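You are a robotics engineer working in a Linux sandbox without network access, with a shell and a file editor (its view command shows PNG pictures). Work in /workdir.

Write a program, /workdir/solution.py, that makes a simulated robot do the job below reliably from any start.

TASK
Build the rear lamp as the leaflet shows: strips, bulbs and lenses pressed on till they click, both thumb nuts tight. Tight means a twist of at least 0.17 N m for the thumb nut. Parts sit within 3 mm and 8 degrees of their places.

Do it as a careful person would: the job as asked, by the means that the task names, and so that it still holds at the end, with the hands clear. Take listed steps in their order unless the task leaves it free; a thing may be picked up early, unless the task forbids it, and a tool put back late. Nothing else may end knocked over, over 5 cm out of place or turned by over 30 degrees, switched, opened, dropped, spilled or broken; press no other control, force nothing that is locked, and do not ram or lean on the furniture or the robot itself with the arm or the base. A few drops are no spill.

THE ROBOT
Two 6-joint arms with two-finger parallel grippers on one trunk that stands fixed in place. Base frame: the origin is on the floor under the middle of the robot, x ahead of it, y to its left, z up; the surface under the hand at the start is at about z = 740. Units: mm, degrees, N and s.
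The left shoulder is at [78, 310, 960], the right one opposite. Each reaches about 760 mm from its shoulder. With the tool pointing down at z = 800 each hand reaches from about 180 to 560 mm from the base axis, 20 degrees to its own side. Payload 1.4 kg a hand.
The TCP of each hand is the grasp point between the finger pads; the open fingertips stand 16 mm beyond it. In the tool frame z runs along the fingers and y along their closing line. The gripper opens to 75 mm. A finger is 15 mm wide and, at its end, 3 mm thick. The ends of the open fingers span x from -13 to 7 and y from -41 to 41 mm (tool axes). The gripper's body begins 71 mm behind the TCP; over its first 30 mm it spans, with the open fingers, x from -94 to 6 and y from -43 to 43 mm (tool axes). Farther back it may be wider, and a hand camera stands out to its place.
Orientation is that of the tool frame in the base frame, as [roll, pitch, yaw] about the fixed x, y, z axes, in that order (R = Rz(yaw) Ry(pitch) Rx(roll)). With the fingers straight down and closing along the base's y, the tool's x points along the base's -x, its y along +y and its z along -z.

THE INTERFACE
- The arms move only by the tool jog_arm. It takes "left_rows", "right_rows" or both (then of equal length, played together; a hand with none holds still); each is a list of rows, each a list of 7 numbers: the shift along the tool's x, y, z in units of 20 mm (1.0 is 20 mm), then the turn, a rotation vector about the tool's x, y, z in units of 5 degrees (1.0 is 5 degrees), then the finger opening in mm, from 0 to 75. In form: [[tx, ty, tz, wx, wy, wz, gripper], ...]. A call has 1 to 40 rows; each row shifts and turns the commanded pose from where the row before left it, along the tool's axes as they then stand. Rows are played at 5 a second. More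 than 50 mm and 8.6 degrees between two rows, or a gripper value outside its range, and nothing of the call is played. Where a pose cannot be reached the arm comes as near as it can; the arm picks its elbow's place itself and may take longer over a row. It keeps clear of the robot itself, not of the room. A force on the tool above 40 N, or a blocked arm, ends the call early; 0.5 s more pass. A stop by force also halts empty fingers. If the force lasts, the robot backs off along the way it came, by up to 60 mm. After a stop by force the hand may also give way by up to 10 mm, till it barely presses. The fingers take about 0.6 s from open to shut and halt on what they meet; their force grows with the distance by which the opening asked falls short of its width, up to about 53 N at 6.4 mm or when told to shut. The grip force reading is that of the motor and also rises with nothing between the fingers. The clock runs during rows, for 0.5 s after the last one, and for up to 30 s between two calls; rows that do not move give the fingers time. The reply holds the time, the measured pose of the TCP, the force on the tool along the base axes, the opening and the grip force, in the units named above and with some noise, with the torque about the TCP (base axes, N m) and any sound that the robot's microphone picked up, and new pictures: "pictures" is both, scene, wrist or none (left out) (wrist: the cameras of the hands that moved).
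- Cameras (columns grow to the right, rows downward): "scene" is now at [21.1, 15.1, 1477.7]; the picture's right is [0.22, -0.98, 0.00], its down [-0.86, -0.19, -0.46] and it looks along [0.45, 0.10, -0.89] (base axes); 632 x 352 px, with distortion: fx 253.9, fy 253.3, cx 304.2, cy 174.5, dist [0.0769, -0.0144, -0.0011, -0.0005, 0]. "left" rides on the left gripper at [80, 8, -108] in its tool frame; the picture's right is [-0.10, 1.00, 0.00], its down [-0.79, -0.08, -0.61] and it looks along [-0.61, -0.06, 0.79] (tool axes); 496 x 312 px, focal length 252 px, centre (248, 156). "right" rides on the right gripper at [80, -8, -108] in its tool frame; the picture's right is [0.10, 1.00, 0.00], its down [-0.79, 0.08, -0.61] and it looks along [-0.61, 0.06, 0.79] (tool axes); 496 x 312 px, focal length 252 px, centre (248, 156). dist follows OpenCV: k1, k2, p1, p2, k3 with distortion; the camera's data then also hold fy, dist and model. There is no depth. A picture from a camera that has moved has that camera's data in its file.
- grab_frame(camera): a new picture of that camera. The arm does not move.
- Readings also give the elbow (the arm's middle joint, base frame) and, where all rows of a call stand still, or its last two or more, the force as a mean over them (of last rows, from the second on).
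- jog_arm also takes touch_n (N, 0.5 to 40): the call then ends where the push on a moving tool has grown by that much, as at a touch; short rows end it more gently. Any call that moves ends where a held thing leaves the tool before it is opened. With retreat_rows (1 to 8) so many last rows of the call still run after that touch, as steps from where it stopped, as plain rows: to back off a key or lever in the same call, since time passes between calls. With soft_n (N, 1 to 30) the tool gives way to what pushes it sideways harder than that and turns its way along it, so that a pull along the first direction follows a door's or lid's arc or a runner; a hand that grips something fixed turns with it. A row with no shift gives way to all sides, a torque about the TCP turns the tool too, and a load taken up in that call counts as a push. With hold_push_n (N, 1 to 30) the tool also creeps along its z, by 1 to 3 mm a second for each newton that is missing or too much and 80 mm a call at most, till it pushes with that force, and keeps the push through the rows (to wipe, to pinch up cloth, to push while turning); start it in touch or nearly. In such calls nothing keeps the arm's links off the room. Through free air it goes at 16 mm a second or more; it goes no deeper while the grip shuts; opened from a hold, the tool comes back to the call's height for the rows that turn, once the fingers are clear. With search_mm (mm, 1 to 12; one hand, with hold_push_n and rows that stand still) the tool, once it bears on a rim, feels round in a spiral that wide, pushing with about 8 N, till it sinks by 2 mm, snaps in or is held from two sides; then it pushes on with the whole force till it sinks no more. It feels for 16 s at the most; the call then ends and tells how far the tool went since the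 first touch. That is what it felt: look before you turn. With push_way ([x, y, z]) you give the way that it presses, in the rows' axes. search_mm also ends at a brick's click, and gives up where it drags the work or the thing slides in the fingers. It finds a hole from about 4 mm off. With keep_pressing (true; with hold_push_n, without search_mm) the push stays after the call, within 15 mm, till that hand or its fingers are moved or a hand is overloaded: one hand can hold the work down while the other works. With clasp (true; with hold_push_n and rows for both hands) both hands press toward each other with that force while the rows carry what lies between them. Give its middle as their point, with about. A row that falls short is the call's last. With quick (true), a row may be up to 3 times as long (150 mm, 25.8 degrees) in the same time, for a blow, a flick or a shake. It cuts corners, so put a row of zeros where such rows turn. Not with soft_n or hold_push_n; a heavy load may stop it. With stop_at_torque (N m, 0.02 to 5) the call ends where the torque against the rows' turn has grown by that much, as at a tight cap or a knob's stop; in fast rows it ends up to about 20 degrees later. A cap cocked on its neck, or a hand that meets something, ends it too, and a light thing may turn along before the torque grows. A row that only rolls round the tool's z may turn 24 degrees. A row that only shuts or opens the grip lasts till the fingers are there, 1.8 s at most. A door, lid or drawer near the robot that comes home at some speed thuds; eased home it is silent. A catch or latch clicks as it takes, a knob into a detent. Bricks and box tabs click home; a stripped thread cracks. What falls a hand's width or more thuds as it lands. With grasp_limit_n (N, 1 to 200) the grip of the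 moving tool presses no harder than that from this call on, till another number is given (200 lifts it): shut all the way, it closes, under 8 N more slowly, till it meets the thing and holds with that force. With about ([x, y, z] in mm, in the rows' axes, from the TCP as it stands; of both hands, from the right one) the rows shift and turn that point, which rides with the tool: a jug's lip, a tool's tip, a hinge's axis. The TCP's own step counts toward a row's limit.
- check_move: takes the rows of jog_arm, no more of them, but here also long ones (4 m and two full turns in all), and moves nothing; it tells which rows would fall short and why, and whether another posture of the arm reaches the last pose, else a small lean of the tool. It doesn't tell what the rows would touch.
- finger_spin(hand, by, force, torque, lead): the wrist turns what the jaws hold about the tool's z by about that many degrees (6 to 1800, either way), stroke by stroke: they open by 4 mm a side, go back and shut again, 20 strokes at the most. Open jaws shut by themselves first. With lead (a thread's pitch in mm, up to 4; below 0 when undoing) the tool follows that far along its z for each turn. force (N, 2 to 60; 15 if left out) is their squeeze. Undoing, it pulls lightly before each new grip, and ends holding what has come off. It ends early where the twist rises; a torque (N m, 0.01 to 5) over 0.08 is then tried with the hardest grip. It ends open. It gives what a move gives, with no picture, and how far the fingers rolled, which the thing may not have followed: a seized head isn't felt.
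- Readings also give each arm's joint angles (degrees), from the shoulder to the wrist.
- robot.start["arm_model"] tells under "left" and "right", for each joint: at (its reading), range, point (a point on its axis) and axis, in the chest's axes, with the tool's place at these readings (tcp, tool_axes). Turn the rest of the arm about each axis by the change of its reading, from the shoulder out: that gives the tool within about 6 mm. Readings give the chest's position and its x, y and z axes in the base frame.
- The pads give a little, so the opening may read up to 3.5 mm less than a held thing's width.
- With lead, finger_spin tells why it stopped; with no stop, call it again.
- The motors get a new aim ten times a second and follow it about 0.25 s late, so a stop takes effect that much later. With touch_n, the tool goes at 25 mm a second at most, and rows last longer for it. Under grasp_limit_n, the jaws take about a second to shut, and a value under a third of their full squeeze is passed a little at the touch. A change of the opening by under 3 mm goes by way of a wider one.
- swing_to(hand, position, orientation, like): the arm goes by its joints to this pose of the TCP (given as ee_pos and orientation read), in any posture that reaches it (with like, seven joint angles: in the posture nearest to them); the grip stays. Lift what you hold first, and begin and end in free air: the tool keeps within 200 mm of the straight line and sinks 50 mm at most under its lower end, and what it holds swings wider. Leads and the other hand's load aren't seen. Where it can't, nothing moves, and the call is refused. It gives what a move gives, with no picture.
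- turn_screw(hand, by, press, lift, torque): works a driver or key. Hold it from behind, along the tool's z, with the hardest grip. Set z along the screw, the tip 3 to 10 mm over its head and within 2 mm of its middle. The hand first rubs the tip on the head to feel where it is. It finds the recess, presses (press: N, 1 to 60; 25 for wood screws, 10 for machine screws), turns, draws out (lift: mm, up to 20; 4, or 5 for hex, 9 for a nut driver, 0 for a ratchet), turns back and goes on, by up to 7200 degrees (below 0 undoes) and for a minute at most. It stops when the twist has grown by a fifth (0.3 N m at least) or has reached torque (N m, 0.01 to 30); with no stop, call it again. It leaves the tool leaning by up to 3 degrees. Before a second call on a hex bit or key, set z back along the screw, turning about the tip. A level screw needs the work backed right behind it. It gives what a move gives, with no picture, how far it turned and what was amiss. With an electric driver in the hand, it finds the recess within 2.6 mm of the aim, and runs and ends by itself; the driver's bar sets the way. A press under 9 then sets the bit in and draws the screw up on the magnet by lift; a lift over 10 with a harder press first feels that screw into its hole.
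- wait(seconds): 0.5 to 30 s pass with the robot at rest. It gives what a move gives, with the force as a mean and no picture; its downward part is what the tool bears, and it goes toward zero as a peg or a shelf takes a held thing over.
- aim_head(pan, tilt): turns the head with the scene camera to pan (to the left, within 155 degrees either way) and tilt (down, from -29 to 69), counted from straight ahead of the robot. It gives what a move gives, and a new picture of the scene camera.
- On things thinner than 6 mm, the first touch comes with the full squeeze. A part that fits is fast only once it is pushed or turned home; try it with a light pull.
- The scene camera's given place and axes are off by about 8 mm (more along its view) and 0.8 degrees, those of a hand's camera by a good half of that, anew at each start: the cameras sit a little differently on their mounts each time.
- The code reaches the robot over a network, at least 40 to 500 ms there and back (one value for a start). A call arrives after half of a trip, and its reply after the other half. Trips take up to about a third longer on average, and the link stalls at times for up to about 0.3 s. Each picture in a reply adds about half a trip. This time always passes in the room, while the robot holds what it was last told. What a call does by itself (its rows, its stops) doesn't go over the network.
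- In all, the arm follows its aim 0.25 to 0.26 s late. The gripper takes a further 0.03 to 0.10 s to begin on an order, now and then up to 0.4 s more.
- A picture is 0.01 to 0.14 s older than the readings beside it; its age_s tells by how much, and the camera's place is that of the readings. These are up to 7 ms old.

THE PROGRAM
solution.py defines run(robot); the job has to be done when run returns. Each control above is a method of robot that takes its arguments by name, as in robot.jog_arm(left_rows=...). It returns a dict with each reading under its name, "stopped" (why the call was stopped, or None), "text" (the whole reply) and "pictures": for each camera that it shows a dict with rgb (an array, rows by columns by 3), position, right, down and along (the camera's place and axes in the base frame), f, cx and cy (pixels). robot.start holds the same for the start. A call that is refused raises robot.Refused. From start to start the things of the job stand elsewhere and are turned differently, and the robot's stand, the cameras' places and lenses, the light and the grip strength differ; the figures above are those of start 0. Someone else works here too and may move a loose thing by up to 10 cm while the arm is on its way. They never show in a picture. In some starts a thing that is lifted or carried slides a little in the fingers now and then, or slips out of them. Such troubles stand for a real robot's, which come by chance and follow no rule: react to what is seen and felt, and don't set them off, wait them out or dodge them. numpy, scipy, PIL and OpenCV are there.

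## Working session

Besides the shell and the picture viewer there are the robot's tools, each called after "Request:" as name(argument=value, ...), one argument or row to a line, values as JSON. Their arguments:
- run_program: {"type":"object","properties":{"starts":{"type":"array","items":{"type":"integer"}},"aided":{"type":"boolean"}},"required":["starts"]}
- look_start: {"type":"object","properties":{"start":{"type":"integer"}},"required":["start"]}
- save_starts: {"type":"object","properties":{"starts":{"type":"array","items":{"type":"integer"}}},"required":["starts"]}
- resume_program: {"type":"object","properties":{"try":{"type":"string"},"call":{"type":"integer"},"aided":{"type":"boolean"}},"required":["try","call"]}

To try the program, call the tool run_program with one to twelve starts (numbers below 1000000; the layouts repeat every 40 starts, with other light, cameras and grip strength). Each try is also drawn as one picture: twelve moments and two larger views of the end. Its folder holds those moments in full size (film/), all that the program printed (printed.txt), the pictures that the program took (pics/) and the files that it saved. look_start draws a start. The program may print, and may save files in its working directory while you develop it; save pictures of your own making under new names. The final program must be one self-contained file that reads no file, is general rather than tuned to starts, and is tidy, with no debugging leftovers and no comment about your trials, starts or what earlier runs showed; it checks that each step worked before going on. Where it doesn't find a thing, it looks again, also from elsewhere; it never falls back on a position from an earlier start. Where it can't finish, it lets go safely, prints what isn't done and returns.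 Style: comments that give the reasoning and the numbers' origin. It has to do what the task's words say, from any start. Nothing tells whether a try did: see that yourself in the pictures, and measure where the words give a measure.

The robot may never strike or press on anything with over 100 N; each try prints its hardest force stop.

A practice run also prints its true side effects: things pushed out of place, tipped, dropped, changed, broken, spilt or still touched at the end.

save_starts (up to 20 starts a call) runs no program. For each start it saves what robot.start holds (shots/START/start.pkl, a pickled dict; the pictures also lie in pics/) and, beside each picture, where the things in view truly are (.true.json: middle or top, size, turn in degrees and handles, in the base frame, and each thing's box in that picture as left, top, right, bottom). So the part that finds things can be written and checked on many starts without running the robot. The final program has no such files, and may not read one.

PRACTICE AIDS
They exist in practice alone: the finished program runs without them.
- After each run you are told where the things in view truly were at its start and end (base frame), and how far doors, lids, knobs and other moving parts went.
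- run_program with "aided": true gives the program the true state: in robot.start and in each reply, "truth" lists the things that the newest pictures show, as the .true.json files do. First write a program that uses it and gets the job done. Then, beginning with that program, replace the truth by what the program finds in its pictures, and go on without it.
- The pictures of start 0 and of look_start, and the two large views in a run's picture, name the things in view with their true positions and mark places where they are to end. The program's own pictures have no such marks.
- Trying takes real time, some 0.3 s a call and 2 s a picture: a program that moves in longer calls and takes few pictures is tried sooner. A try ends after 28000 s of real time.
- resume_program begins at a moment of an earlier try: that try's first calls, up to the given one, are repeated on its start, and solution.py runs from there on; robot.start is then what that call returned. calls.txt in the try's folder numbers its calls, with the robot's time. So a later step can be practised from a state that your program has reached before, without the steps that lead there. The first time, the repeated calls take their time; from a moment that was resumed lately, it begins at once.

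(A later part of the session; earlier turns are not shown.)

```bash
cd /workdir; cat src/50_world.py src/55_room.py
```

```text
def well_seen(camera, places, reach):
    """Whether places lie within reach of a camera, and more than 36 degrees below it."""
    ray = camera[:3, 3] - places
    return (norm(ray, axis=-1) < reach) & (ray[..., 2] > .6 * norm(ray, axis=-1))


def distance(thing, points, filled=False):
    """How far points are from a thing; filled counts its bores as solid."""
    solids = np.array(thing.shape.solids)
    solids[:, 7] -= 1e3 * filled
    return depth(points, np.tile(thing.pose, (len(solids), 1, 1)), solids).min(0)


def overlap(a, b):
    """Whether two things would take up the same room. A bulb may stand in the bezel or the rack."""
    if {a.kind, b.kind} == {"rack", "bulb"} and abs(a.pose[2, 3] - b.pose[2, 3]) > 3:
        return False
    for one, other in ((a, b), (b, a)):
        points = put(other.pose, np.vstack([skin(other), np.zeros(3)]))
        points[:, 2] = one.pose[2, 3] + 3
        if distance(one, points, one.kind != "bezel").min() < -2.5:
            return True
    return False


class World:
    """The things on the table, and how pictures correct them."""
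    STANDING = np.array([15, 15, .3, .15, .15, 6])     # a thing just found: it stands on the table

    def __init__(self):
        self.filter = Filter()
        self.things = []
        self.table = self.leaflet = self.housing = None
        self.last_seen = {}     # where a part of each sort went missing

    def add(self, kind, colour, T):
        thing = Thing(kind, colour, T)
        self.filter.add(thing, self.STANDING)
        self.things.append(thing)
        return thing

    def develop(self, view, eye):
        """Works out a new picture's colour classes."""
        view.eye = eye
        if self.table:
            patches = [put(self.table.T, grid((x, x + 100), (y, y + 100), [0]) * .97)
                       for x in range(-650, 650, 100) for y in range(-350, 350, 100)]
        else:       # most of what lies in front of the left arm is table
            patches = [grid((220, 550), (-100, 600), [TABLE])]
        bare = np.zeros_like(view.free)
        view.paint(bare, [put(inv(eye.camera(view)), patch) for patch in patches], 1, 0)
        eye.tone = view.find_tints(bare * self.unhidden(view, None, [self.leaflet]) > 0, eye.tone)

    def unhidden(self, view, thing, others=None):
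        """The pixels that neither the gripper nor another thing takes up."""
        free = view.free.copy()
        camera = inv(view.eye.camera(view))
        for other in self.things if others is None else others:
            if other and other is not thing and (not thing or other is not thing.on):
                view.paint(free, [put(camera @ other.pose, lump) for lump in other.shape.lumps], 0, 1)
        free[:2] = free[-2:] = free[:, :2] = free[:, -2:] = 0
        return free

    def search(self, view, shape, T, radius, spacing, turns, free):
        """Where near pose T the colours fit a shape best: score, pose. Round shapes have no turns."""
        steps = np.arange(-(radius // spacing), radius // spacing + 1) * spacing
        shifts = grid(steps, steps, [0])
        shifts = shifts[norm(shifts, axis=1) <= radius]
        yaws = [None] if turns is None else [np.full(len(shifts), heading(T[:3, 0]) + turn) for turn in turns]
        scores = np.array([view.match(shape, view.eye.camera(view), T[:3, 3] + shifts, yaw, free) for yaw in yaws])
        turns = np.array([0] if turns is None else turns)
        near = abs(turns - turns[scores.max(1).argmax()]) < 20
        turn, shift = np.nonzero((scores > scores.max() - .02) & near[:, None])     # the middle of the peak
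        return scores.max(), shifted(T, shifts[shift].mean(0)) @ spin(turns[turn].mean())

    def link(self, view, thing):
        """A thing's pose in the camera's frame, the unknowns it depends on, and how it does."""
        eye = view.eye
        if thing.on is eye:
            return inv(eye.mount) @ thing.T, thing.slots, np.eye(6)
        T = thing.pose
        M = inv(eye.camera(view)) @ T
        slots = [eye.slots, thing.slots]
        A = [slopes(lambda d: gap(M, inv(eye.camera(view, d)) @ T), len(eye.slots)), np.eye(6)]
        if thing.on is self.housing:
            slots.append(self.housing.slots)
            A.append(slopes(lambda d: gap(thing.T, step(d) @ thing.T), 6))
        return M, np.concatenate(slots), np.hstack(A)

    def doubt(self, view, thing):
        """By how much a thing may lie off where a picture is expected to show it."""
        return np.sqrt(np.diag(self.filter.spread(*self.link(view, thing)[1:])))

    def observe(self, view, thing, free, start=None, least=.55):
        """Fits a thing's outline and, if enough of it is found, corrects the filter by it.

        start is a pose near which the colours have shown it.
        """
        M, slots, A = self.link(view, thing)
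        prior = self.filter.spread(slots, A) + np.diag(np.square([.1, .1, .1, .05, .05, .05]))
        x, near = np.zeros(6), prior
        if start is not None:
            x = gap(thing.pose, start)
            near = np.linalg.inv(np.linalg.inv(prior) + np.diag([.1, .1, .1, 0, 0, .2]))
        further, rest = view.sweep(thing.shape, M @ step(x), near, free)
        reaches = [*np.round(np.clip(2.5 * rest, 3, 14) * .68 ** np.arange(5)).clip(2), 2]
        x, posterior, share, count = view.fit(thing.shape, M, prior, free, reaches, start=x + further,
                                              worth=60 if thing.kind in ("housing", "bezel") else 20)
        surprise = np.sqrt(x @ np.linalg.solve(prior, x))
        trace("observe", view, thing, x, share, count, surprise)
        if share < least or surprise > 7:
            return False
        self.filter.update(slots, A, prior, x, posterior)
        return True

    def recognise(self, view, kind, colour, T, radius, swing, free, strict=1.):
        """Looks for a part near pose T by its colours, then by its outline.

        Returns the pose if both fit well enough, else None, and the colours' share of enough.
        """
        shape, (tints, edges) = SHAPES[kind, colour], EVIDENT[kind, colour][1:]
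        turns = None if kind in ROUND else np.arange(-swing, swing + 1, 1.5)
        score, T = self.search(view, shape, T, radius, 1.5, turns, free)
        if score < strict * tints:
            return None, score / tints
        M, prior = inv(view.eye.camera(view)) @ T, np.diag(np.square([3, 3, 2, .3, .3, 2]))
        x, _, share, _ = view.fit(shape, M, prior, free, (4, 3, 2, 2), start=view.sweep(shape, M, prior, free)[0])
        trace("recognise", kind, colour, T[:2, 3], score, share)
        return T @ step(x) if share > strict * edges else None, score / tints

    def shown(self, view, shape, T, free):
        """The share of a shape that a picture shows, from near enough and steeply enough above."""
        camera = view.eye.camera(view)
        at = view.pixels(put(inv(camera) @ T, np.vstack([points for points, _ in shape.probes])))
        return (view.sample(free, at) > 0).mean() * well_seen(camera, T[:3, 3], view.eye.RANGE)

    def verify(self, view, thing):
        """Checks that a loose thing is where it was; one that is plainly gone is forgotten."""
        free = self.unhidden(view, thing)
        shown = self.shown(view, thing.shape, thing.T, free)
        if shown < .3:
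            return False
        doubt = self.doubt(view, thing)
        T, score = self.recognise(view, thing.kind, thing.colour, thing.T, min(3 * doubt[:2].max() + 3, 30),
                                  1.5 * round(min(2 * doubt[5], 9)), free, .85)
        found = T is not None and self.observe(view, thing, free, T, least=.4)
        if found:
            thing.belief = min(thing.belief + 1, 4)
        elif shown > .6 or score < .4:
            thing.belief -= 4 if score < .6 and thing.kind != "rack" else .5    # the rack is table-coloured
        if thing.belief <= 0:
            trace("forget", str(thing), thing.T[:2, 3], shown, score)
            self.lose(thing)
        return found

    def lose(self, thing):
        self.things.remove(thing)
        self.last_seen[thing.kind, thing.colour] = (*thing.pose[:2, 3], TABLE)

    def loose(self):
        return [thing for thing in self.things if (thing.kind, thing.colour) in EVIDENT and not thing.on]

    def count(self, kind, colour):
        return sum((thing.kind, thing.colour) == (kind, colour) for thing in self.things)

    def discover(self, view, kind, colour):
        """Finds more parts of one sort. Each takes the place of smaller ones, as they may be bits of it."""
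        shape, camera, sorts = SHAPES[kind, colour], view.eye.camera(view), list(EVIDENT)
        smaller = [thing for thing in self.loose() if sorts.index((thing.kind, thing.colour)) > sorts.index((kind, colour))]
        free = self.unhidden(view, None, [thing for thing in self.things if thing not in smaller])
        spacing = 3 if kind in ROUND else 6
        places = put(self.table.T, grid(*(np.arange(-half, half, spacing) for half in TABLE_HALF), [0]))
        places = places[well_seen(camera, places, view.eye.RANGE)]
        # Only where a few of a shape's own points show the right colours is the whole of it tried.
        points, weights = shape.probes[0]
        tint = free * sum(weight * view.tints[name] for name, weight in weights.items())
        tint = cv2.dilate(tint, np.ones((9, 9))) if kind == "cup" else tint
        places = places[view.sample(tint, view.pixels(put(inv(camera), places + points[:, 2].mean() * UP))) > .3]
        for rack in self.things:
            if (rack.kind, kind) == ("rack", "bulb"):
                places[:, 2] += 6 * (distance(rack, places + 3 * UP) < 0)
        yaws = [0] if kind in ROUND else np.arange(0, 180, 10 if kind == "strip" else 5)
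        scores = np.array([view.match(shape, camera, places, None if kind in ROUND else np.full(len(places), yaw), free)
                           for yaw in yaws]) if len(places) else np.zeros((1, 0))
        best = scores.max(0)
        while best.max(initial=0) > .8 * EVIDENT[kind, colour][1]:
            guess = Thing(kind, colour, pose(places[best.argmax()], (0, 0, yaws[scores[:, best.argmax()].argmax()])))
            best[distance(guess, places + 3 * UP, True) < (9 if kind in ROUND else 30)] = 0
            if self.shown(view, shape, guess.T, free) < .65:
                continue
            guess.T = self.recognise(view, kind, colour, guess.T, 6, 7.5, free)[0]
            if guess.T is None:
                continue
            in_the_way = [thing for thing in self.things if thing is not self.table and overlap(thing, guess)]
            if all(thing in smaller for thing in in_the_way):
                self.things = [thing for thing in self.things if thing not in in_the_way]
                thing = self.add(kind, colour, pose((*guess.T[:2, 3], round((guess.T[2, 3] - TABLE) / 6) * 6 + TABLE),
                                                    (0, 0, heading(guess.T[:3, 0]))))
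                thing.belief = 1
                self.observe(view, thing, free, least=.4)
                trace("discover", str(thing), thing.T[:3, 3], [str(t) for t in in_the_way])

    def locate(self, view):
        """Takes in the housing; if it isn't where it was, it is sought within 11 cm."""
        housing = self.housing
        free = self.unhidden(view, housing)
        if self.observe(view, housing, free):
            return True
        free = self.unhidden(view, housing, [thing for thing in self.things if thing.on is not housing])
        if self.shown(view, housing.shape, housing.T, free) < .25:
            return False
        score, T = self.search(view, housing.shape, housing.T, 110, 6, range(-30, 31, 5), free)
        score, T = self.search(view, housing.shape, T, 8, 2, range(-4, 5), free)
        before, housing.T = housing.T, T
        M, prior = self.link(view, housing)[0], np.diag(np.square([4, 4, 2, .3, .3, 2]))
        free = self.unhidden(view, housing)
        x, _, share, count = view.fit(housing.shape, M, prior, free, (5, 3, 2, 2), 60,
                                      start=view.sweep(housing.shape, M, prior, free)[0])
        trace("relocate", score, share, count, gap(before, T @ step(x)))
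        if score < .5 or share < .75 or count < 40:
            housing.T = before
            return False
        housing.T = pose((*(T @ step(x))[:2, 3], before[2, 3]), (0, 0, heading((T @ step(x))[:3, 0])))
        self.filter.loosen(housing.slots, np.diag(np.square([4, 4, 0, 0, 0, 2])))
        return self.observe(view, housing, free)

    def scan(self, view, thorough=False):
        """Takes in all that a picture shows of the housing and the loose things; returns those seen."""
        self.locate(view)
        seen = [thing for thing in sorted(self.loose(), key=lambda thing: -thing.belief) if self.verify(view, thing)]
        for (kind, colour), (number, _, _) in EVIDENT.items():
            if thorough or self.count(kind, colour) < number:
                self.discover(view, kind, colour)
        return seen


# ---------------------------------------------------------------- keeping clear

def depth(points, frames, solids):
    """Distance from each point to each solid, which stands in its own frame: (solid, point)."""
    local = (points - frames[:, None, :3, 3]) @ frames[:, :3, :3] - solids[:, None, :3]
    out = abs(local) - solids[:, None, 3:6]
    flat = norm(np.maximum(out[..., :2], 0), axis=2) + np.minimum(out[..., :2].max(2), 0)
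    side = np.maximum(flat - solids[:, 6:7], solids[:, 7:8] - flat)
    return np.hypot(np.maximum(side, 0), np.maximum(out[..., 2], 0)) + np.minimum(np.maximum(side, out[..., 2]), 0)


def balls(points, radius):
    return np.c_[points, np.full(len(points), radius)]


def gripper_balls(opening):
    """Balls that cover the fingers, the gripper's body, the wrist and the camera (tool frame)."""
    finger = []
    for z, far, thickness in ((16, -4.4, 2.6), (9, -10.6, 3.8), (1.5, -17.3, 5.1), (-12, -29.6, 7.4),
                              (-25, -41.5, 13), (-40, -52, 19)):
        finger += [(x, opening / 2 + y, z) for x in (6.5, 0, far / 2) for y in (0, thickness)]
        finger.append((far, opening / 2 + 1, z))
    side = np.vstack([balls(finger, 0), balls(grid((-48, -27, -6), [opening / 2 + 13], [-64]), 16),
                      balls(grid((-78, -44, -10), (12, 36), [-87]), 20)])
    return np.vstack([side, side * (1, -1, 1, 1), balls([(-44, 0, -120), (-44, 0, -160)], 40),
                      balls([(25, 0, -104), (55, 0, -112)], 16), balls(grid([87], (-18, 0, 18), [-118]), 12),
                      balls(grid([70], (-12, 12), [-124]), 18)])


def link_balls(frames):
    """Balls that cover forearm and upper arm."""
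    shoulder_joint, elbow, wrist, centre = (f[:3, 3] for f in frames[:4])
    return balls([centre, *np.linspace(wrist, elbow, 6), *np.linspace(elbow, shoulder_joint, 6)[1:3]], 52)


def skin(thing):
    """Points on a thing's outside, in its own frame."""
    return np.vstack([circle(radius, z + h * side, 8, (x, y)) if radius else
                      grid(x + a * np.linspace(-1, 1, 5), (y - b, y + b), [z + h * side])
                      for x, y, z, a, b, h, radius, _ in thing.shape.solids for side in (-1, 1)])


class Room:
    """The obstacles for one arm, as things stand."""

    def __init__(self, world, arm, but=(), alone=False):
        self.arm = arm
        placed = [(thing.pose, s) for thing in sorted(world.things, key=lambda t: t is not world.table)
                  if thing.on is not arm and thing not in but for s in thing.shape.solids]
        placed.append((np.eye(4), solid(PLATE[:, 2].min() - 12, PLATE[:, 2].max(), PLATE.max(0)[:2])))
        placed.append((np.eye(4), solid(TABLE + 60, PLATE[:, 2].max(), (110, 300))))    # what bears the plate
        placed.append((np.eye(4), solid(TABLE, 1500, radius=60)))       # the head's mast
        for x, y, z, r in arm.other.balls(arm.other.aim(arm.other.home) if alone else arm.other.q):
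            if r > 20:
                placed.append((np.eye(4), solid(z - r, z + r, radius=r + 10, at=(x, y))))
        self.frames, self.solids = (np.array(column) for column in zip(*placed))
        self.foot = np.eye(4)[None], np.array([solid(TABLE, 1010, radius=62, at=shoulder(arm.sign)[:2])])

    def clearance(self, q, opening=None, empty=False):
        """The least distance from the arm at these joint readings, with its load, to anything."""
        body = self.arm.balls(q, opening, empty)
        hand = body[9:]
        return min((depth(body[:, :3], self.frames, self.solids) - body[:, 3]).min(),
                   (depth(hand[:, :3], *self.foot) - hand[:, 3]).min())

    def lifted(self, T, height, pull):
        """Joint readings for a pose raised to a height, and drawn in by pull or as far as need be."""
        inwards = along(heading(shoulder(self.arm.sign) - T[:3, 3]))
        return self.arm.aim(self.arm.near(shifted(T, inwards * pull + UP * max(height - T[2, 3], 0))))

    def route(self, goal, opening, margin=18):
        """Joint readings that lead to the goal: straight if that is clear, else over the top."""
        arm, best = self.arm, (-np.inf, None)
        start = arm.q
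        margin = min(margin, *(self.clearance(q, opening) - 2 for q in (start, goal)))
        detours = [None] + [(h, pull) for pull in (0, 70, -70, 160) for h in (830, 860, 900, 950, 1020, 1100)]
        for detour in detours:
            vias = [self.lifted(arm.true(q), *detour) for q in (start, goal)] if detour else []
            stops = [start, *vias, goal]
            path = [q for a, b in zip(stops, stops[1:]) for q in between(arm.sign, a, b, 15, 5)]
            least = np.inf
            for q in path:
                least = min(least, self.clearance(q, opening))
                if least < best[0]:
                    break
            if least >= margin:
                return stops[1:]
            best = max(best, (least, stops[1:]), key=lambda b: b[0])
        if best[0] < min(margin, 4):
            raise Trouble("no clear way for the arm")
        return best[1]
```

```bash
cd /workdir; cat src/60_arm.py src/65_planning.py
```

```text
# ---------------------------------------------------------------- the arms

class Trouble(Exception):
    """A step didn't work out."""


def between(sign, a, b, mm, degrees):
    """Joint angles from a (left out) to b, so that the tool moves by no more than this each time."""
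    count = 1
    while True:
        path = np.linspace(a, b, count + 1)
        poses = [forward(sign, q) for q in path]
        steps = np.array([gap(A, B) for A, B in zip(poses, poses[1:])])
        over = max(norm(steps[:, :3], axis=1).max() / mm, norm(steps[:, 3:], axis=1).max() / degrees)
        if over <= 1:
            return list(path[1:])
        count = max(count + 1, int(count * over))


class Link:
    """The robot and its latest reply."""

    def __init__(self, robot):
        self.robot, self.reply = robot, robot.start
        self.clicks = self.pops = 0

    def call(self, name, **arguments):
        try:
            self.reply = getattr(self.robot, name)(**arguments)
        except self.robot.Refused as refusal:
            raise Trouble(f"the robot refused a call: {refusal}") from refusal
        self.clicks += self.reply["text"].count("snap")
        self.pops += self.reply["text"].count("pop")
        return self.reply


class Arm(Hand):
    """Moves one arm. Poses are true ones; joint angles are as they read."""

    def __init__(self, name, link, world):
        super().__init__(name)
        self.link, self.world = link, world
        self.other = self.held = None
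        self.home = self.polar(85, 220, 980) if self.sign > 0 else self.polar(0, 230, 1000, 0, 10)
        self.asked = 75.            # the opening last asked for
        self.sent = self.last_look = self.q     # sent: the joint readings last commanded
        world.filter.add(self, self.SIGMAS)

    def reading(self, what):
        return self.link.reply[f"{self.name}_{what}"]

    @property
    def q(self):
        roll, pitch, yaw = self.reading("orientation")
        return joints(self.sign, pose(self.reading("ee_pos"),
                                      rot((0, 0, yaw)) @ rot((0, pitch, 0)) @ rot((roll, 0, 0))))

    @property
    def pose(self):
        return self.true(self.q)

    @property
    def opening(self):
        return self.reading("opening")

    @property
    def push(self):
        """How hard the tool bears down; to be read after rows that stand still."""
        return self.link.reply.get(f"{self.name}_mean force", self.reading("force"))[2]

    def polar(self, azimuth, radius, z, turn=0, tilt=0):
        """A tool pose given from the arm's foot."""
        return tool_pose((*(shoulder(self.sign) + radius * along(azimuth))[:2], z), azimuth + turn, tilt)

    def near(self, T):
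        """A pose, drawn in towards the arm's foot or pushed out as far as is needed to reach it."""
        inwards = along(heading(shoulder(self.sign) - T[:3, 3]))
        for by in sorted(range(-200, 200, 4), key=abs):
            if joint_room(self.aim(shifted(T, by * inwards))) > 1:
                return shifted(T, by * inwards)
        return T

    def balls(self, q, opening=None, empty=False):
        """Balls that cover the arm and what it holds."""
        hand = gripper_balls(self.opening if opening is None else opening)
        if self.held and not empty:
            hand = np.vstack([hand, balls(put(self.held.T, skin(self.held)), 0)])
        hand[:, :3] = put(self.true(q), hand[:, :3])
        links = link_balls(chain(self.sign, q + self.error[:6]))
        links[:, :3] -= self.swing @ self.error[:6]
        return np.vstack([links, hand])

    def play(self, path, opening=None, still=0, look=False, touching=False, **how):
        """Moves through joint readings, a row each. Returns whether nothing cut that short."""
        self.asked = self.asked if opening is None else float(np.clip(opening, 0, 75))
        stops = [self.sent, *path]
        poses = [forward(self.sign, q) for q in stops]
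        steps = [gap(A, B) for A, B in zip(poses, poses[1:])] + [np.zeros(6)] * max(still, look)
        rows = [[*map(float, x / (20, 20, 20, 5, 5, 5)), self.asked] for x in steps]
        for first in range(0, len(rows), 40):
            shown = {"pictures": "wrist"} if look and first + 40 >= len(rows) else {}
            reply = self.link.call("jog_arm", **{f"{self.name}_rows": rows[first:first + 40]}, **shown, **how)
            cut_short = reply["stopped"] or "out of reach" in reply["text"]
            if cut_short:
                self.sent = self.q
            if self.held and not self.asked:
                self.check_grip(cut_short)
            if cut_short:
                return False
        self.sent = stops[-1]
        if path and not touching:
            # Rows are relative, and the command can't be read. In free air the tool rests
            # within about 1 mm of it, so the readings keep its estimate from drifting.
            off = norm(gap(poses[-1], forward(self.sign, self.q))[:3])
            self.sent = self.sent + (self.q - self.sent) * np.clip(off / 3 - .3, .3, .9)
        return True

    def check_grip(self, wait):
        """Notices a part that has slipped out: the fingers have shut further."""
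        if wait:
            self.link.call("wait", seconds=.6)
        if self.opening < KINDS[self.held.kind].width - 6:
            part, self.sent = self.held, self.q
            self.world.lose(part)
            self.held = None
            raise Trouble(f"the {part} slipped out of the fingers")

    def line(self, T, opening=None, mm=20, degrees=6, **how):
        """Moves the tool straight to a pose."""
        start = self.true(self.sent)
        x = gap(start, T)
        count = int(max(norm(x[:3]) / mm, norm(x[3:]) / degrees)) + 1
        return self.play([self.aim(start @ step(x * (i + 1) / count)) for i in range(count)], opening, **how)

    def travel(self, T, opening=None, look=False):
        """Moves to a pose through free air."""
        wide = self.opening if self.held or opening is None else max(opening, self.opening)
        stops = [self.sent, *Room(self.world, self).route(self.aim(T), wide)]
        mm = 30 if self.held else 45
        path = [q for a, b in zip(stops, stops[1:]) for q in between(self.sign, a, b, mm, 8)]
        if not self.play(path, opening, look=look):
            raise Trouble(f"the {self.name} arm was stopped on its way")

    def view(self):
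        """The picture of the latest reply, or a new one."""
        if self.name not in self.link.reply["pictures"]:
            self.play([], look=True)
        view = View(self.link.reply["pictures"][self.name])
        view.joints, view.opening = self.q, self.opening
        fingers = finger_shape(view.opening, self.mount[:3, 3])
        view.inner = np.pad(view.free[2:-2, 2:-2], 2)   # the fingers hide nothing that lies between them
        view.paint(view.free, [put(inv(self.mount), lump) for lump in fingers.lumps], 0, 2)
        view.paint(view.inner, [put(inv(self.mount), fingers.lumps[-1])], 0, 2)
        other = [PLATE, *arm_lumps(self.other.sign, self.other.q)]
        view.paint(view.free, [put(inv(self.camera(view)), lump) for lump in other], 0, 4)
        # The play of a joint is new once it has moved by a few degrees.
        keep = .95 * np.exp(-abs(view.joints - self.last_look) / 4)
        self.world.filter.fade(self.slots[15:], self.PLAY, keep)
        self.error[15:] *= keep
        self.last_look = view.joints
        self.world.develop(view, self)
        return view


# ---------------------------------------------------------------- how to hold a part

PINCH = pose((0, 0, 10))        # the spot between the pads that holds a part: 6 mm from their tips
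NIP = pose((3, 0, 14))          # the farthest spot that still holds a part which lies on the table


class Kind:
    """How a kind of part is handled.

    It is width wide at the points where it is pinched with squeeze, and top high; the
    fingertips stay above foot. On its way to its seat it is free of everything while it is
    more than clear above it, and it has found its way in once it is lower than caught. There
    it is pushed with up to firm, which is about twice what it takes to make it click.
    """

    def __init__(self, width, points, top, foot, squeeze, clear, caught, firm=6, clicks=False, tilt=0):
        self.width, self.points, self.top, self.foot, self.squeeze = width, points, top, foot, squeeze
        self.clear, self.caught, self.firm, self.clicks, self.tilt = clear, caught, firm, clicks, tilt
        self.open = min(width + 14, 75)
        self.wide = 75 if width == 24 else self.open

    def hold(self, point, turn, tilt):
        """The tool's pose in the part's frame."""
        T = tool_pose(point, turn, tilt) @ inv(PINCH)
        return raised(T, max(self.foot - put(T, FINGER[2:5])[:, 2].min(), 0))

    def nip(self, short, turn, tilt):
        """A hold at full stretch, short of the part's middle, and as low as the hand's camera allows."""
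        T = tool_pose((*(-short * along(turn))[:2], 0), turn, tilt) @ inv(NIP)
        body = gripper_balls(0)
        T = raised(T, 2.5 - (put(T, body[:, :3])[:, 2] - body[:, 3]).min())
        return raised(T, max(self.top - 14 - (T @ NIP)[2, 3], 0))

    def straddle(self, hold):
        """How far the fingers have to draw back till they are clear of the part."""
        return min((self.top + 4 - put(hold, (0, 0, 16))[2]) / max(-hold[2, 2], .1), self.width / 2 + 16)


KINDS = {"strip": Kind(24, [(0, 0, 11.5)], 14, 8, 50, clear=4.5, caught=2.5, firm=9, clicks=True),
         "cup": Kind(43, [(0, 0, 10.5)], 15, 3, 30, clear=9.6, caught=4),
         # From a slanting grip the hand's camera sees the bulb's blade.
         "bulb": Kind(17.3, [(0, 0, 25.5)], 34, 17, 40, clear=10, caught=4, firm=12, clicks=True, tilt=30),
         "lens": Kind(52, [(0, 0, 27)], 40, 6, 45, clear=17, caught=6, firm=26, clicks=True),
         "bezel": Kind(64, [(-37, 0, 8.5), (37, 0, 8.5)], 9, 2.5, 50, clear=37, caught=4, firm=8),
         "nut": Kind(22.5, [(0, 0, 11.5)], 15, 5, 25, clear=8, caught=3, firm=5)}


def backed(T, by):
    """A tool pose drawn back along the fingers."""
    return T @ pose((0, 0, -by))


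def alike(part, T):
    """The poses in which a part looks and fits as it does at T."""
    if part.round:
        return [T @ spin(turn) for turn in range(0, 360, 15)]
    return [T, T @ spin(180)]


def stretch(points, arm):
    """How far points lie from the middle of an arm's reach."""
    return abs(norm((points - shoulder(arm.sign))[..., :2], axis=-1) - 350)


class Planner:
    """Chooses arm and grip for a part, and a spot to regrip it at if one grip won't do."""

    def __init__(self, world, arms, part, but=()):
        self.world, self.arms, self.part, self.kind = world, arms, part, KINDS[part.kind]
        self.rooms = {arm: Room(world, arm, [part, *but], alone=True) for arm in arms}
        room = self.rooms[arms[0]]
        self.around = room.frames[1:], room.solids[1:]      # all but the table top

    def effort(self, arm, T, hold, opening, rise, margin=1):
        """How awkward it is to hold the part at T, to raise it, and to draw the fingers back.

        It is inf if that can't be done.
        """
        tool = T @ hold
        readings = [arm.aim(T) for T in (tool, backed(tool, self.kind.straddle(hold)), raised(tool, rise))]
        room = min(map(joint_room, readings))
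        if room < 1.5 + margin:
            return np.inf
        least = np.inf
        for q in [*readings, arm.aim(arm.near(backed(tool, 50)))]:
            least = min(least, self.rooms[arm].clearance(q, opening, empty=True))
            if least < margin:
                return np.inf
        return abs(readings[0][5]) / 90 + 4 / room + 1 / np.clip(least, .5, 4)

    def holds(self, T):
        """Ways to take the part where it lies at T: (effort, arm, tool pose in the part's frame)."""
        kind, found = self.kind, []
        turns = {"strip": (0, 180), "bezel": (-36, -18, 0, 18, 36, 144, 162, 180, 198, 216)}.get(
            self.part.kind, range(0, 360, 15))
        for tilt in (20, 30, 40, 47) if kind.tilt else (0, 10, 20, 30, 40, 47):
            for hold in (kind.hold(point, turn, tilt) for point in kind.points for turn in turns):
                for arm in self.arms:
                    effort = self.effort(arm, T, hold, kind.open, 5)
                    if effort < np.inf:
                        found.append((effort + abs(tilt - kind.tilt) / 20, arm, hold))
        return sorted(found, key=lambda way: way[0])

    def placing(self, arm, hold, poses, rise, margin=1):
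        """Of several poses, the one that the part is best brought to in this grip: effort, pose."""
        return min(((self.effort(arm, T, hold, self.kind.width + 8, rise, margin), T) for T in poses),
                   key=lambda way: way[0], default=(np.inf, None))

    def direct(self, T, seat):
        """The best grip that takes the part from T to its seat: (effort, arm, hold), or None."""
        ways, known = [], {}
        for effort, arm, hold in self.holds(T):
            # For a round part the turn of the grip makes no difference at the seat.
            key = (arm, round(lean(hold))) if self.part.round else len(known)
            if key not in known:
                known[key] = self.placing(arm, hold, alike(self.part, seat), self.kind.clear + 5)[0]
            if known[key] < np.inf:
                ways.append((effort + known[key], arm, hold))
        return min(ways, key=lambda way: way[0], default=None)

    def leeway(self, T, brink=-15):
        """How far the part, lying at T, is from other things, and from a line brink beyond the table's edge."""
        outline = put(T, skin(self.part))
        edge = (TABLE_HALF - abs(put(inv(self.world.table.T), outline)[:, :2])).min()
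        return min(depth(outline, *self.around).min(), edge + brink)

    def spots(self, seat):
        """Free poses on the table, place by place; first where both the part and its seat are handy."""
        places = grid(range(200, 660, 25), range(-400, 750, 25), [TABLE])
        free = depth(places + 3 * UP, *self.around).min(0) - self.kind.width / 2
        here = self.part.pose
        giver, taker = (min(self.arms, key=lambda arm: stretch(T[:3, 3], arm)) for T in (here, seat))
        cost = (np.maximum(stretch(places, giver), stretch(places, taker)) - 2 * np.minimum(free, 45)
                + .1 * norm(places - here[:3, 3], axis=1))
        for place in places[free > 14][cost[free > 14].argsort()]:
            poses = [pose(place, (0, 0, turn)) for turn in range(0, 360, 15)]
            yield [T for T in poses if self.leeway(T) > 10]

    def relay(self, ways, seat, suits):
        """A grip out of ways, and a pose on the table that it leads to and that suits."""
        tries = 40
        for poses, _ in zip(self.spots(seat), range(80)):
            for _, arm, hold in ways[:4]:
                efforts = [self.effort(arm, T, hold, self.kind.width + 8, 20) for T in poses]
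                for i in np.argsort(efforts)[:1 if self.part.round else 4]:
                    if efforts[i] < np.inf and (tries := tries - 1) > 0 and suits(poses[i]):
                        return arm, hold, poses[i]
        raise Trouble(f"no place found to set the {self.part} down")

    def slides(self, arm):
        """Grips that are only good for sliding the part: doubt, hold, and the part's pose once they shut.

        A round part is nipped at full stretch. The bezel is taken by any ring, from any side.
        A strip is taken askew; the jaws turn it square to themselves.
        """
        kind, T = self.kind, self.part.pose
        if self.part.kind in ROUND:
            outwards = heading(T[:3, 3] - shoulder(arm.sign)) - heading(T[:3, 0])
            for share, aside, tilt in grid((-.05, .05, .12, .19), (0, -10, 10, -25, 25), range(42, 68, 2)):
                hold = kind.nip(share * kind.width, outwards + aside, tilt)
                if (hold @ NIP)[2, 3] < kind.top - 2.5 - .1 * kind.top * (kind.top > 20):
                    yield 15 * share + (hold @ NIP)[2, 3] / kind.top, hold, T
            return
        strip = self.part.kind == "strip"
        for u, skew, tilt in grid((0, -20, 20) if strip else (-37, 37, -111, 111),
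                                  (0, -20, 20, -40, 40) + (-56, 56) * strip, (0, 10, 20, 30, 40, 47, 52)):
            turned = pose((u, 0, 0), (0, 0, skew)) @ pose((-u, 0, 0))
            for turn in (0, 180):
                hold = turned @ kind.hold((u, 0, kind.points[0][2]), turn, tilt)
                fingers = put(T @ hold, gripper_balls(75)[:, :3])
                if distance(self.part, fingers).min() > 2.5:
                    yield abs(u) / 100 + abs(skew) / 40 + tilt / 40, hold, T @ turned if strip else T

    def drag(self):
        """A way to slide the part to where it can be picked up: arm, hold, the pose in it, the goal. Or None."""
        T, kind = self.part.pose, self.kind
        ways = [(doubt + self.effort(arm, T, hold, kind.wide, 3, .5), arm, hold, gripped)
                for arm in self.arms for doubt, hold, gripped in self.slides(arm)]
        shifts = [far * along(way) for far in (10, 30, 60, 90, 130) for way in range(0, 360, 20)]
        tries = 25
        for effort, arm, hold, gripped in sorted(ways, key=lambda way: way[0])[:12]:
            if effort == np.inf or min(self.leeway(T @ step(gap(T, gripped) * i / 4), 20) for i in range(5)) < 0:
                continue
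            held = inv(gripped) @ T @ hold
            for shift in sorted(shifts, key=lambda shift: stretch(T[:3, 3] + shift, arm) + .4 * norm(shift)):
                path = [shifted(gripped, shift * share) for share in np.linspace(1, 0, int(norm(shift) / 12) + 2)[:-1]]
                if (all(self.leeway(P, 0) > min(6, self.leeway(gripped, 0) - 1) for P in path)
                        and all(self.effort(arm, P, held, kind.width + 8, 3, .5) < np.inf for P in path)
                        and (tries := tries - 1) > 0 and len(self.holds(path[0])) > self.part.round):
                    return arm, hold, gripped, path[0]
        return None
```

```bash
cd /workdir; cat src/70_handling.py src/72_nuts.py
```

```text
# ---------------------------------------------------------------- handling parts

FLEX = .15      # mm by which a newton bends the arm without showing in its readings


def seen_from(T, frame, sigmas):
    """The covariance of a pose T that errs by these amounts along and about the axes of frame."""
    A = slopes(lambda d: gap(T, frame @ step(d) @ inv(frame) @ T), 6)
    return A @ np.diag(np.square(sigmas)) @ A.T


class Handling:
    def rest(self, thing, on, T, covariance):
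        thing.on, thing.T = on, T
        self.world.filter.fade(thing.slots, np.zeros(6))
        self.world.filter.loosen(thing.slots, covariance)

    def look(self, arm, part):
        """Takes in a picture: the housing, which tells where the hand is, then the part. Returns if it showed."""
        view, world = arm.view(), self.world
        world.locate(view)
        if part.on is not arm:
            return world.observe(view, part, world.unhidden(view, part))
        for slid in (.4, 4):    # it may have slid in the fingers
            world.filter.loosen(part.slots, seen_from(part.T, PINCH, slid * np.array([1, .1, 1, .2, 2.5, 1])))
            if world.observe(view, part, view.inner):
                return True
        return False

    def take_turn(self, arm):
        if norm(arm.other.q - arm.other.aim(arm.other.home)) > 10:
            arm.other.travel(arm.other.home)

    def watch(self, arm, part, hold, opening):
        """Looks at a part on the way to it: someone may have moved it, or put something beside it."""
        world, view, before = self.world, arm.view(), part.pose
        seen = part in world.scan(view)
        if part in world.things and not seen:   # from low down only its outline can be judged
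            seen = world.observe(view, part, world.unhidden(view, part), least=.6)
        if part not in world.things or apart(before, part.pose) > 15:
            raise Trouble(f"the {part} isn't where it was")
        if Planner(world, [arm], part).effort(arm, part.pose, hold, opening, 3, -1) == np.inf:
            raise Trouble(f"the fingers have no room at the {part}")
        return seen

    def grasp(self, arm, part, hold, opening, squeeze):
        """Shuts the fingers on a part; hold is the tool's pose in the part's frame."""
        kind, tool = KINDS[part.kind], part.pose @ hold
        self.take_turn(arm)
        looks = [backed(hold, 60), backed(hold, kind.straddle(hold) + 4)]
        if lean(hold) < 148:    # from a slanting hand the camera doesn't look down
            above = tool_pose(tool[:3, 3] + 140 * UP - 50 * along(heading(tool[:3, 2])), heading(tool[:3, 2]), 15)
            looks.insert(0, inv(part.pose) @ above)
        seen = []
        for T in looks:
            (arm.line if T is looks[-1] else arm.travel)(arm.near(part.pose @ T), opening, look=True)
            seen.append(self.watch(arm, part, hold, opening))
        if not any(seen[-2:]):
            part.belief -= 1
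            raise Trouble(f"the {part} doesn't show clearly")
        arm.line(part.pose @ hold, mm=8, still=2)
        trace("at grip", gap(part.pose @ hold, arm.pose))
        if norm(gap(part.pose @ hold, arm.pose)[:3]) > 4:
            raise Trouble(f"the fingers don't get to the {part}")
        arm.play([], 0, still=2, grasp_limit_n=squeeze)
        if abs(arm.opening - kind.width + 1) > 4.5:
            self.world.filter.loosen(part.slots, np.diag([25, 25, 0, 0, 0, 25]))
            raise Trouble(f"the fingers missed the {part}")

    def carry(self, arm, part, T, hold):
        """Counts a part, which lay at T as the jaws shut, as being in the hand."""
        T = inv(arm.pose) @ T
        T[1, 3] -= put(T @ hold, PINCH[:3, 3])[1]       # the jaws centre it
        arm.held = part
        self.rest(part, arm, T, seen_from(T, PINCH, [1.5, .3, 1.8, .3, 1, 2]))

    def pick(self, arm, part, hold):
        kind = KINDS[part.kind]
        self.grasp(arm, part, hold, kind.open, kind.squeeze)
        self.carry(arm, part, part.pose, hold)
        tool = raised(arm.pose, 13)     # straight up first: a bulb may stand in the rack
        arm.line(arm.near(tool), mm=7)
        arm.line(arm.near(backed(raised(tool, 10), 12)), mm=12)

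    def drag(self, arm, part, hold, gripped, goal):
        """Slides a part along the table, barely lifted. The jaws turn it to the pose gripped as they shut."""
        kind, start = KINDS[part.kind], part.pose
        self.grasp(arm, part, hold, kind.wide, min(kind.squeeze, 25))
        self.carry(arm, part, part.pose @ inv(start) @ gripped, inv(gripped) @ start @ hold)
        goal = shifted(part.pose, (goal - gripped)[:3, 3] * (1, 1, 0))
        arm.line(raised(part.pose, 2) @ inv(part.T))
        arm.line(raised(goal, 2) @ inv(part.T), mm=8, still=2)
        self.land(arm, goal, 2, 5)

    def let_go(self, arm, on, T, sigmas):
        """Opens the fingers a little, so that they brush nothing, and draws them back."""
        part = arm.held
        kind, tool = KINDS[part.kind], arm.pose
        straddle = kind.straddle(inv(part.T))
        arm.play([], kind.width + 8, still=3)
        arm.held = None
        self.rest(part, on, T, np.diag(np.square(sigmas)))
        arm.line(backed(tool, straddle), mm=10)
        arm.line(arm.near(backed(tool, 50)), look=True)
        return self.look(arm, part)

    def height(self, arm, T):
        """How high the held part is above pose T."""
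        return arm.held.pose[2, 3] - T[2, 3] + FLEX * arm.push

    def lower(self, arm, T, height, caught, firm):
        """Lowers the held part towards pose T from this height above it, feeling its way.

        The arm is a spring of about 2 N/mm, so short steps keep the push small. It ends at
        a click, or at a push of firm; of 5 N only, while the part is higher than caught.
        """
        part, clicks, lead = arm.held, self.link.clicks, np.zeros(3)
        while True:
            height -= 4
            if height > caught - 4:     # friction leaves the tool a little beside its command
                lead[:2] = np.clip(lead[:2] + .5 * (T - part.pose)[:2, 3], -2, 2)
            arm.line(shifted(T, lead + height * UP) @ inv(part.T), mm=2.1, still=3, touching=True)
            trace("lower", height, gap(T, part.pose), arm.push)
            limit = firm if self.height(arm, T) < caught else 5
            if self.link.clicks > clicks or arm.push > limit or height < -8 - firm / 1.5:
                return

    def ease(self, arm):
        """Takes the push off, where the tool is."""
        arm.play([arm.aim(raised(arm.pose, .3))], still=1, touching=True)

    def land(self, arm, T, height, doubt):
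        """Stands the held part on the table at T, from this height above it, and lets go."""
        part = arm.held
        self.lower(arm, T, height, 4, 3)
        self.ease(arm)
        here = pose((*part.pose[:2, 3], T[2, 3]), (0, 0, heading(part.pose[:3, 0])))
        part.shape = SHAPES[part.kind, part.colour]
        self.let_go(arm, None, here, [doubt, doubt, .3, .15, .15, 1.5 * doubt])

    def set_down(self, arm, T):
        part = arm.held
        arm.travel(raised(T, 20) @ inv(part.T), look=True)
        self.look(arm, part)
        arm.line(raised(T, 3) @ inv(part.T), mm=8, still=3)
        self.land(arm, T, 3, 2)

    def find_blade(self, arm):
        """Holds a bulb over the dark housing, and finds which way its blade points."""
        world, bulb = self.world, arm.held
        spot = world.housing.T @ pose((0, FRAMES[0][1] + 6, DECK + 14))
        spots = [spot @ pose((u, 0, z), (0, 0, turn)) for u, z in ((0, 0), (-100, 14), (100, 14)) for turn in range(0, 360, 15)]
        planner = Planner(world, [arm], bulb)
        T = min(spots, key=lambda T: planner.effort(arm, T, inv(bulb.T), 25, 0) + apart(T, spot) / 50)
        arm.travel(T @ inv(bulb.T), look=True)
        view = arm.view()
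        world.locate(view)
        bulb.shape, bulb.round = SHAPES["bladed", bulb.colour], False
        world.filter.loosen(bulb.slots, np.diag([0, 0, 0, 0, 0, 25]))
        M, slots, A = world.link(view, bulb)
        prior = world.filter.spread(slots, A)
        fits = {turn: view.fit(bulb.shape, M @ spin(turn), prior, view.inner, (3, 2, 2), least=3)
                for turn in range(0, 180, 10)}
        turn = max(fits, key=lambda turn: fits[turn][2])
        trace("blade", turn, np.array([f[2] for f in fits.values()]), fits[turn][0])
        bulb.T = bulb.T @ spin(turn + fits[turn][0][5])
        world.filter.turn(bulb.slots, spin(turn))
        return world.observe(view, bulb, view.inner)

    def feel(self, arm, push):
        """Has the hand feel round for the way in, and push on."""
        if arm.play([], still=3, touching=True, hold_push_n=push, search_mm=4):
            arm.sent = arm.aim(raised(arm.pose, -arm.push / 2))     # the command is left below the tool

    def regrip(self, arm, higher):
        part, T = arm.held, arm.held.pose
        self.ease(arm)
        arm.play([], KINDS[part.kind].width + 6, still=2, touching=True)
        arm.line(raised(arm.pose, higher), touching=True)
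        arm.play([], 0, still=2, touching=True)
        part.T = inv(arm.pose) @ T

    def press(self, arm, T):
        """Puts the held part into its seat at T, from just above it. Returns whether it is in."""
        part, clicks = arm.held, self.link.clicks
        kind = KINDS[part.kind]

        def done():
            return self.link.clicks > clicks if kind.clicks else self.height(arm, T) < kind.caught

        self.lower(arm, T, kind.clear + 2, kind.caught, kind.firm)
        if not done():
            self.feel(arm, kind.firm)
            trace("felt", gap(T, part.pose), arm.push, done())
        if not done() and part.kind == "strip" and put(inv(T) @ arm.pose, (0, 0, 16))[2] + FLEX * arm.push < 7.5:
            self.regrip(arm, 3.5)       # the fingertips may stand on the frame
            self.lower(arm, T, part.pose[2, 3] - T[2, 3], 9, kind.firm)
        return done()

    def insert(self, arm, seat):
        """Brings the held part to its seat, given in the housing's frame, and lets go of it."""
        part, housing = arm.held, self.world.housing
        kind = KINDS[part.kind]
        arm.travel(arm.near(raised(housing.T @ seat, max(kind.clear, 20) + 22) @ inv(part.T)), look=True)
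        self.look(arm, part)
        for twist in (0, 0, 5, -5, 10, -10) if part.kind == "bulb" else (0, 0, 0, 0):
            arm.line(raised(housing.T @ seat @ spin(twist), kind.clear + 5) @ inv(part.T), mm=10, look=True)
            self.look(arm, part)
            compare(self, part, seat)
            target = housing.T @ seat @ spin(twist)
            arm.line(raised(target, kind.clear + 2) @ inv(part.T), still=3)
            done = self.press(arm, target)
            self.ease(arm)
            # Pushing may shift the housing, and the part in the fingers.
            self.world.filter.loosen(housing.slots, np.diag(np.square([.5, .5, 0, 0, 0, .15])))
            if done:
                self.let_go(arm, housing, seat, [.5, .5, .3, .3, .3, 1])
                return
            self.world.filter.loosen(part.slots, seen_from(part.T, PINCH, [1, .1, 1.5, .2, 3, 1]))
            arm.line(raised(arm.pose, kind.clear + 5 - self.height(arm, target)), mm=6, touching=True)
        raise Trouble(f"the {part} doesn't go in")

    def uncover(self, part):
        """Gets a part that no grip can lift within reach: by sliding it, or by clearing away what is in the way."""
        world = self.world
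        way = Planner(world, self.arms, part).drag()
        if way:
            trace("plan", str(part), way[0].name, "drag", 180 - lean(way[1]), part.pose[:3, 3], way[3][:3, 3])
            return self.drag(way[0], part, *way[1:])
        others = [thing for thing in world.loose() if thing is not part and thing.kind in KINDS]
        others = sorted(others, key=lambda thing: distance(thing, part.pose[None, :3, 3])[0])[:5]
        for count in range(1, len(others) + 1):
            planner = Planner(world, self.arms, part, others[:count])
            if planner.holds(part.pose) or planner.drag():
                other = others[count - 1]
                planner = Planner(world, self.arms, other)
                arm, hold, T = planner.relay(planner.holds(other.pose), world.housing.T,
                                             lambda T: apart(T, part.pose) > 200)
                trace("plan", str(other), arm.name, "aside", other.pose[:3, 3], T[:3, 3])
                self.pick(arm, other, hold)
                return self.set_down(arm, T)
        raise Trouble(f"the {part} is out of the hands' reach")

    def bring(self, part, seat):
        """Gets a part into a hand that can take it to its seat; returns the arm and the seat's best turn."""
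        world = self.world
        for _ in range(7):
            planner, goal = Planner(world, self.arms, part), world.housing.T @ seat
            ways = planner.holds(part.pose)
            if not ways:
                self.uncover(part)
                continue
            way = planner.direct(part.pose, goal)
            arm, hold = way[1:] if way else planner.relay(ways, goal, lambda T: planner.direct(T, goal))[:2]
            trace("plan", str(part), arm.name, "direct" if way else "relay", 180 - lean(hold), part.pose[:3, 3])
            self.pick(arm, part, hold)
            if way and part.kind == "bulb":
                self.find_blade(arm)
            planner = Planner(world, self.arms, part)
            effort, T = planner.placing(arm, inv(part.T), alike(part, goal), planner.kind.clear + 5, -1)
            if effort < np.inf and (way or part.kind != "bulb"):
                return arm, inv(world.housing.T) @ T
            self.set_down(arm, planner.relay([(0, arm, inv(part.T))], goal, lambda T: planner.direct(T, goal))[2])
        raise Trouble(f"no grip on the {part} suits its seat")


# ---------------------------------------------------------------- tightening
# A nut runs down freely for about six turns; then its twist grows by 0.01 N m a degree.

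TWIST = .25     # N m: safely over the 0.17 asked for, and about what the housing stands without sliding


class Tightening:
    def stroke(self, nut, seat):
        """The arm and the holds, 8 degrees apart, of the longest clockwise stroke on a nut."""
        kind, planner = KINDS["nut"], Planner(self.world, self.arms, nut)
        best = 0, None, []
        for arm in self.arms:
            for tilt in (0, 10, 20, 30, 40):
                holds = [kind.hold(kind.points[0], turn, tilt) for turn in range(360, 0, -8)]
                free = [planner.effort(arm, self.world.housing.T @ seat, hold, kind.width + 8, 0) < np.inf
                        for hold in holds]
                for first in np.flatnonzero(free):
                    length = (2 * free)[first:].index(False)
                    if length - tilt / 5 > best[0]:
                        best = length - tilt / 5, arm, (2 * holds)[first:first + length]
        if len(best[2]) < 6:
            raise Trouble("no hand has room to turn the nut")
        return best[1:]

    def twist(self, arm):
        """The torque against a clockwise turn; single readings scatter by 0.025 N m."""
        readings = [arm.reading("wrist_torque")[2]]
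        return np.mean(readings + [self.link.call("wait", seconds=.5)[f"{arm.name}_wrist_torque"][2]])

    def run_down(self, arm, nut, seat, holds):
        """Turns a nut till it resists. Returns the torque that the arm reads while the nut runs freely."""
        kind, idle = KINDS["nut"], [.04]
        path = [arm.aim(self.world.housing.T @ seat @ hold) for hold in holds]
        for _ in range(9 * 45 // len(path)):
            arm.play([], 0, still=2, grasp_limit_n=15)      # a light grip slips before the thread suffers
            if abs(arm.opening - kind.width) > 4:
                raise Trouble("the fingers missed the nut on its stud")
            free = arm.play(path[1:], touching=True, stop_at_torque=.08)
            idle += [arm.reading("wrist_torque")[2]] * free
            arm.play([], kind.width + 8, still=2, touching=True)
            arm.play(path[np.argmin([abs(q[5] - arm.q[5]) for q in path])::-1])
            if not free:
                return np.median(idle)
        raise Trouble("the nut turns without end")

    def pull_up(self, arm, seat, holds, idle):
        """Turns a nut on in small steps. Returns whether it has reached the twist."""
        path = [arm.aim(self.world.housing.T @ seat @ hold) for hold in holds[:10]]
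        arm.play([], 0, still=2, grasp_limit_n=45)
        twists = [0]
        for q in (q for a, b in zip(path, path[1:]) for q in np.linspace(a, b, 4)[1:]):
            arm.play([q], still=2, touching=True)
            twists.append(self.twist(arm) - idle)
            trace("twist", twists[-1])
            if min(twists[-2:]) > TWIST - .05 and sum(twists[-2:]) > 2 * TWIST:
                break
        self.ease(arm)
        arm.play([], KINDS["nut"].width + 8, still=3, touching=True)
        return sum(twists[-2:]) > 2 * TWIST

    def tighten(self, nut, seat, fully):
        """Screws down a nut that sits on its stud, till it resists or fully; seat is where it is to end."""
        kind, housing = KINDS["nut"], self.world.housing
        arm, holds = self.stroke(nut, seat)
        trace("stroke", arm.name, len(holds), 180 - lean(holds[0]))
        self.take_turn(arm)
        for _ in range(4):
            arm.travel(arm.near(backed(housing.T @ seat @ holds[0], 40)), kind.width + 8, look=True)
            self.look(arm, nut)
            arm.line(housing.T @ seat @ holds[0], mm=8, still=2)
            try:
                if nut not in self.idle:
                    self.idle[nut] = self.run_down(arm, nut, seat, holds)
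                    trace("run down", self.idle[nut])
                tight = not fully or self.pull_up(arm, seat, holds, self.idle[nut])
            finally:
                arm.play([], kind.width + 8, still=2, touching=True)
                arm.line(arm.near(backed(arm.pose, 45)), mm=10, look=True)
            # The twist may have turned the housing a little.
            self.world.filter.loosen(housing.slots, np.diag(np.square([2, 3, 0, 0, 0, 1])))
            self.rest(nut, housing, seat, np.diag(np.square([.5, .5, 3, .3, .3, 1])))
            self.look(arm, nut)
            trace("nut", tight, gap(seat, nut.T))
            if tight:
                return
        raise Trouble("the nut doesn't get tight")
```

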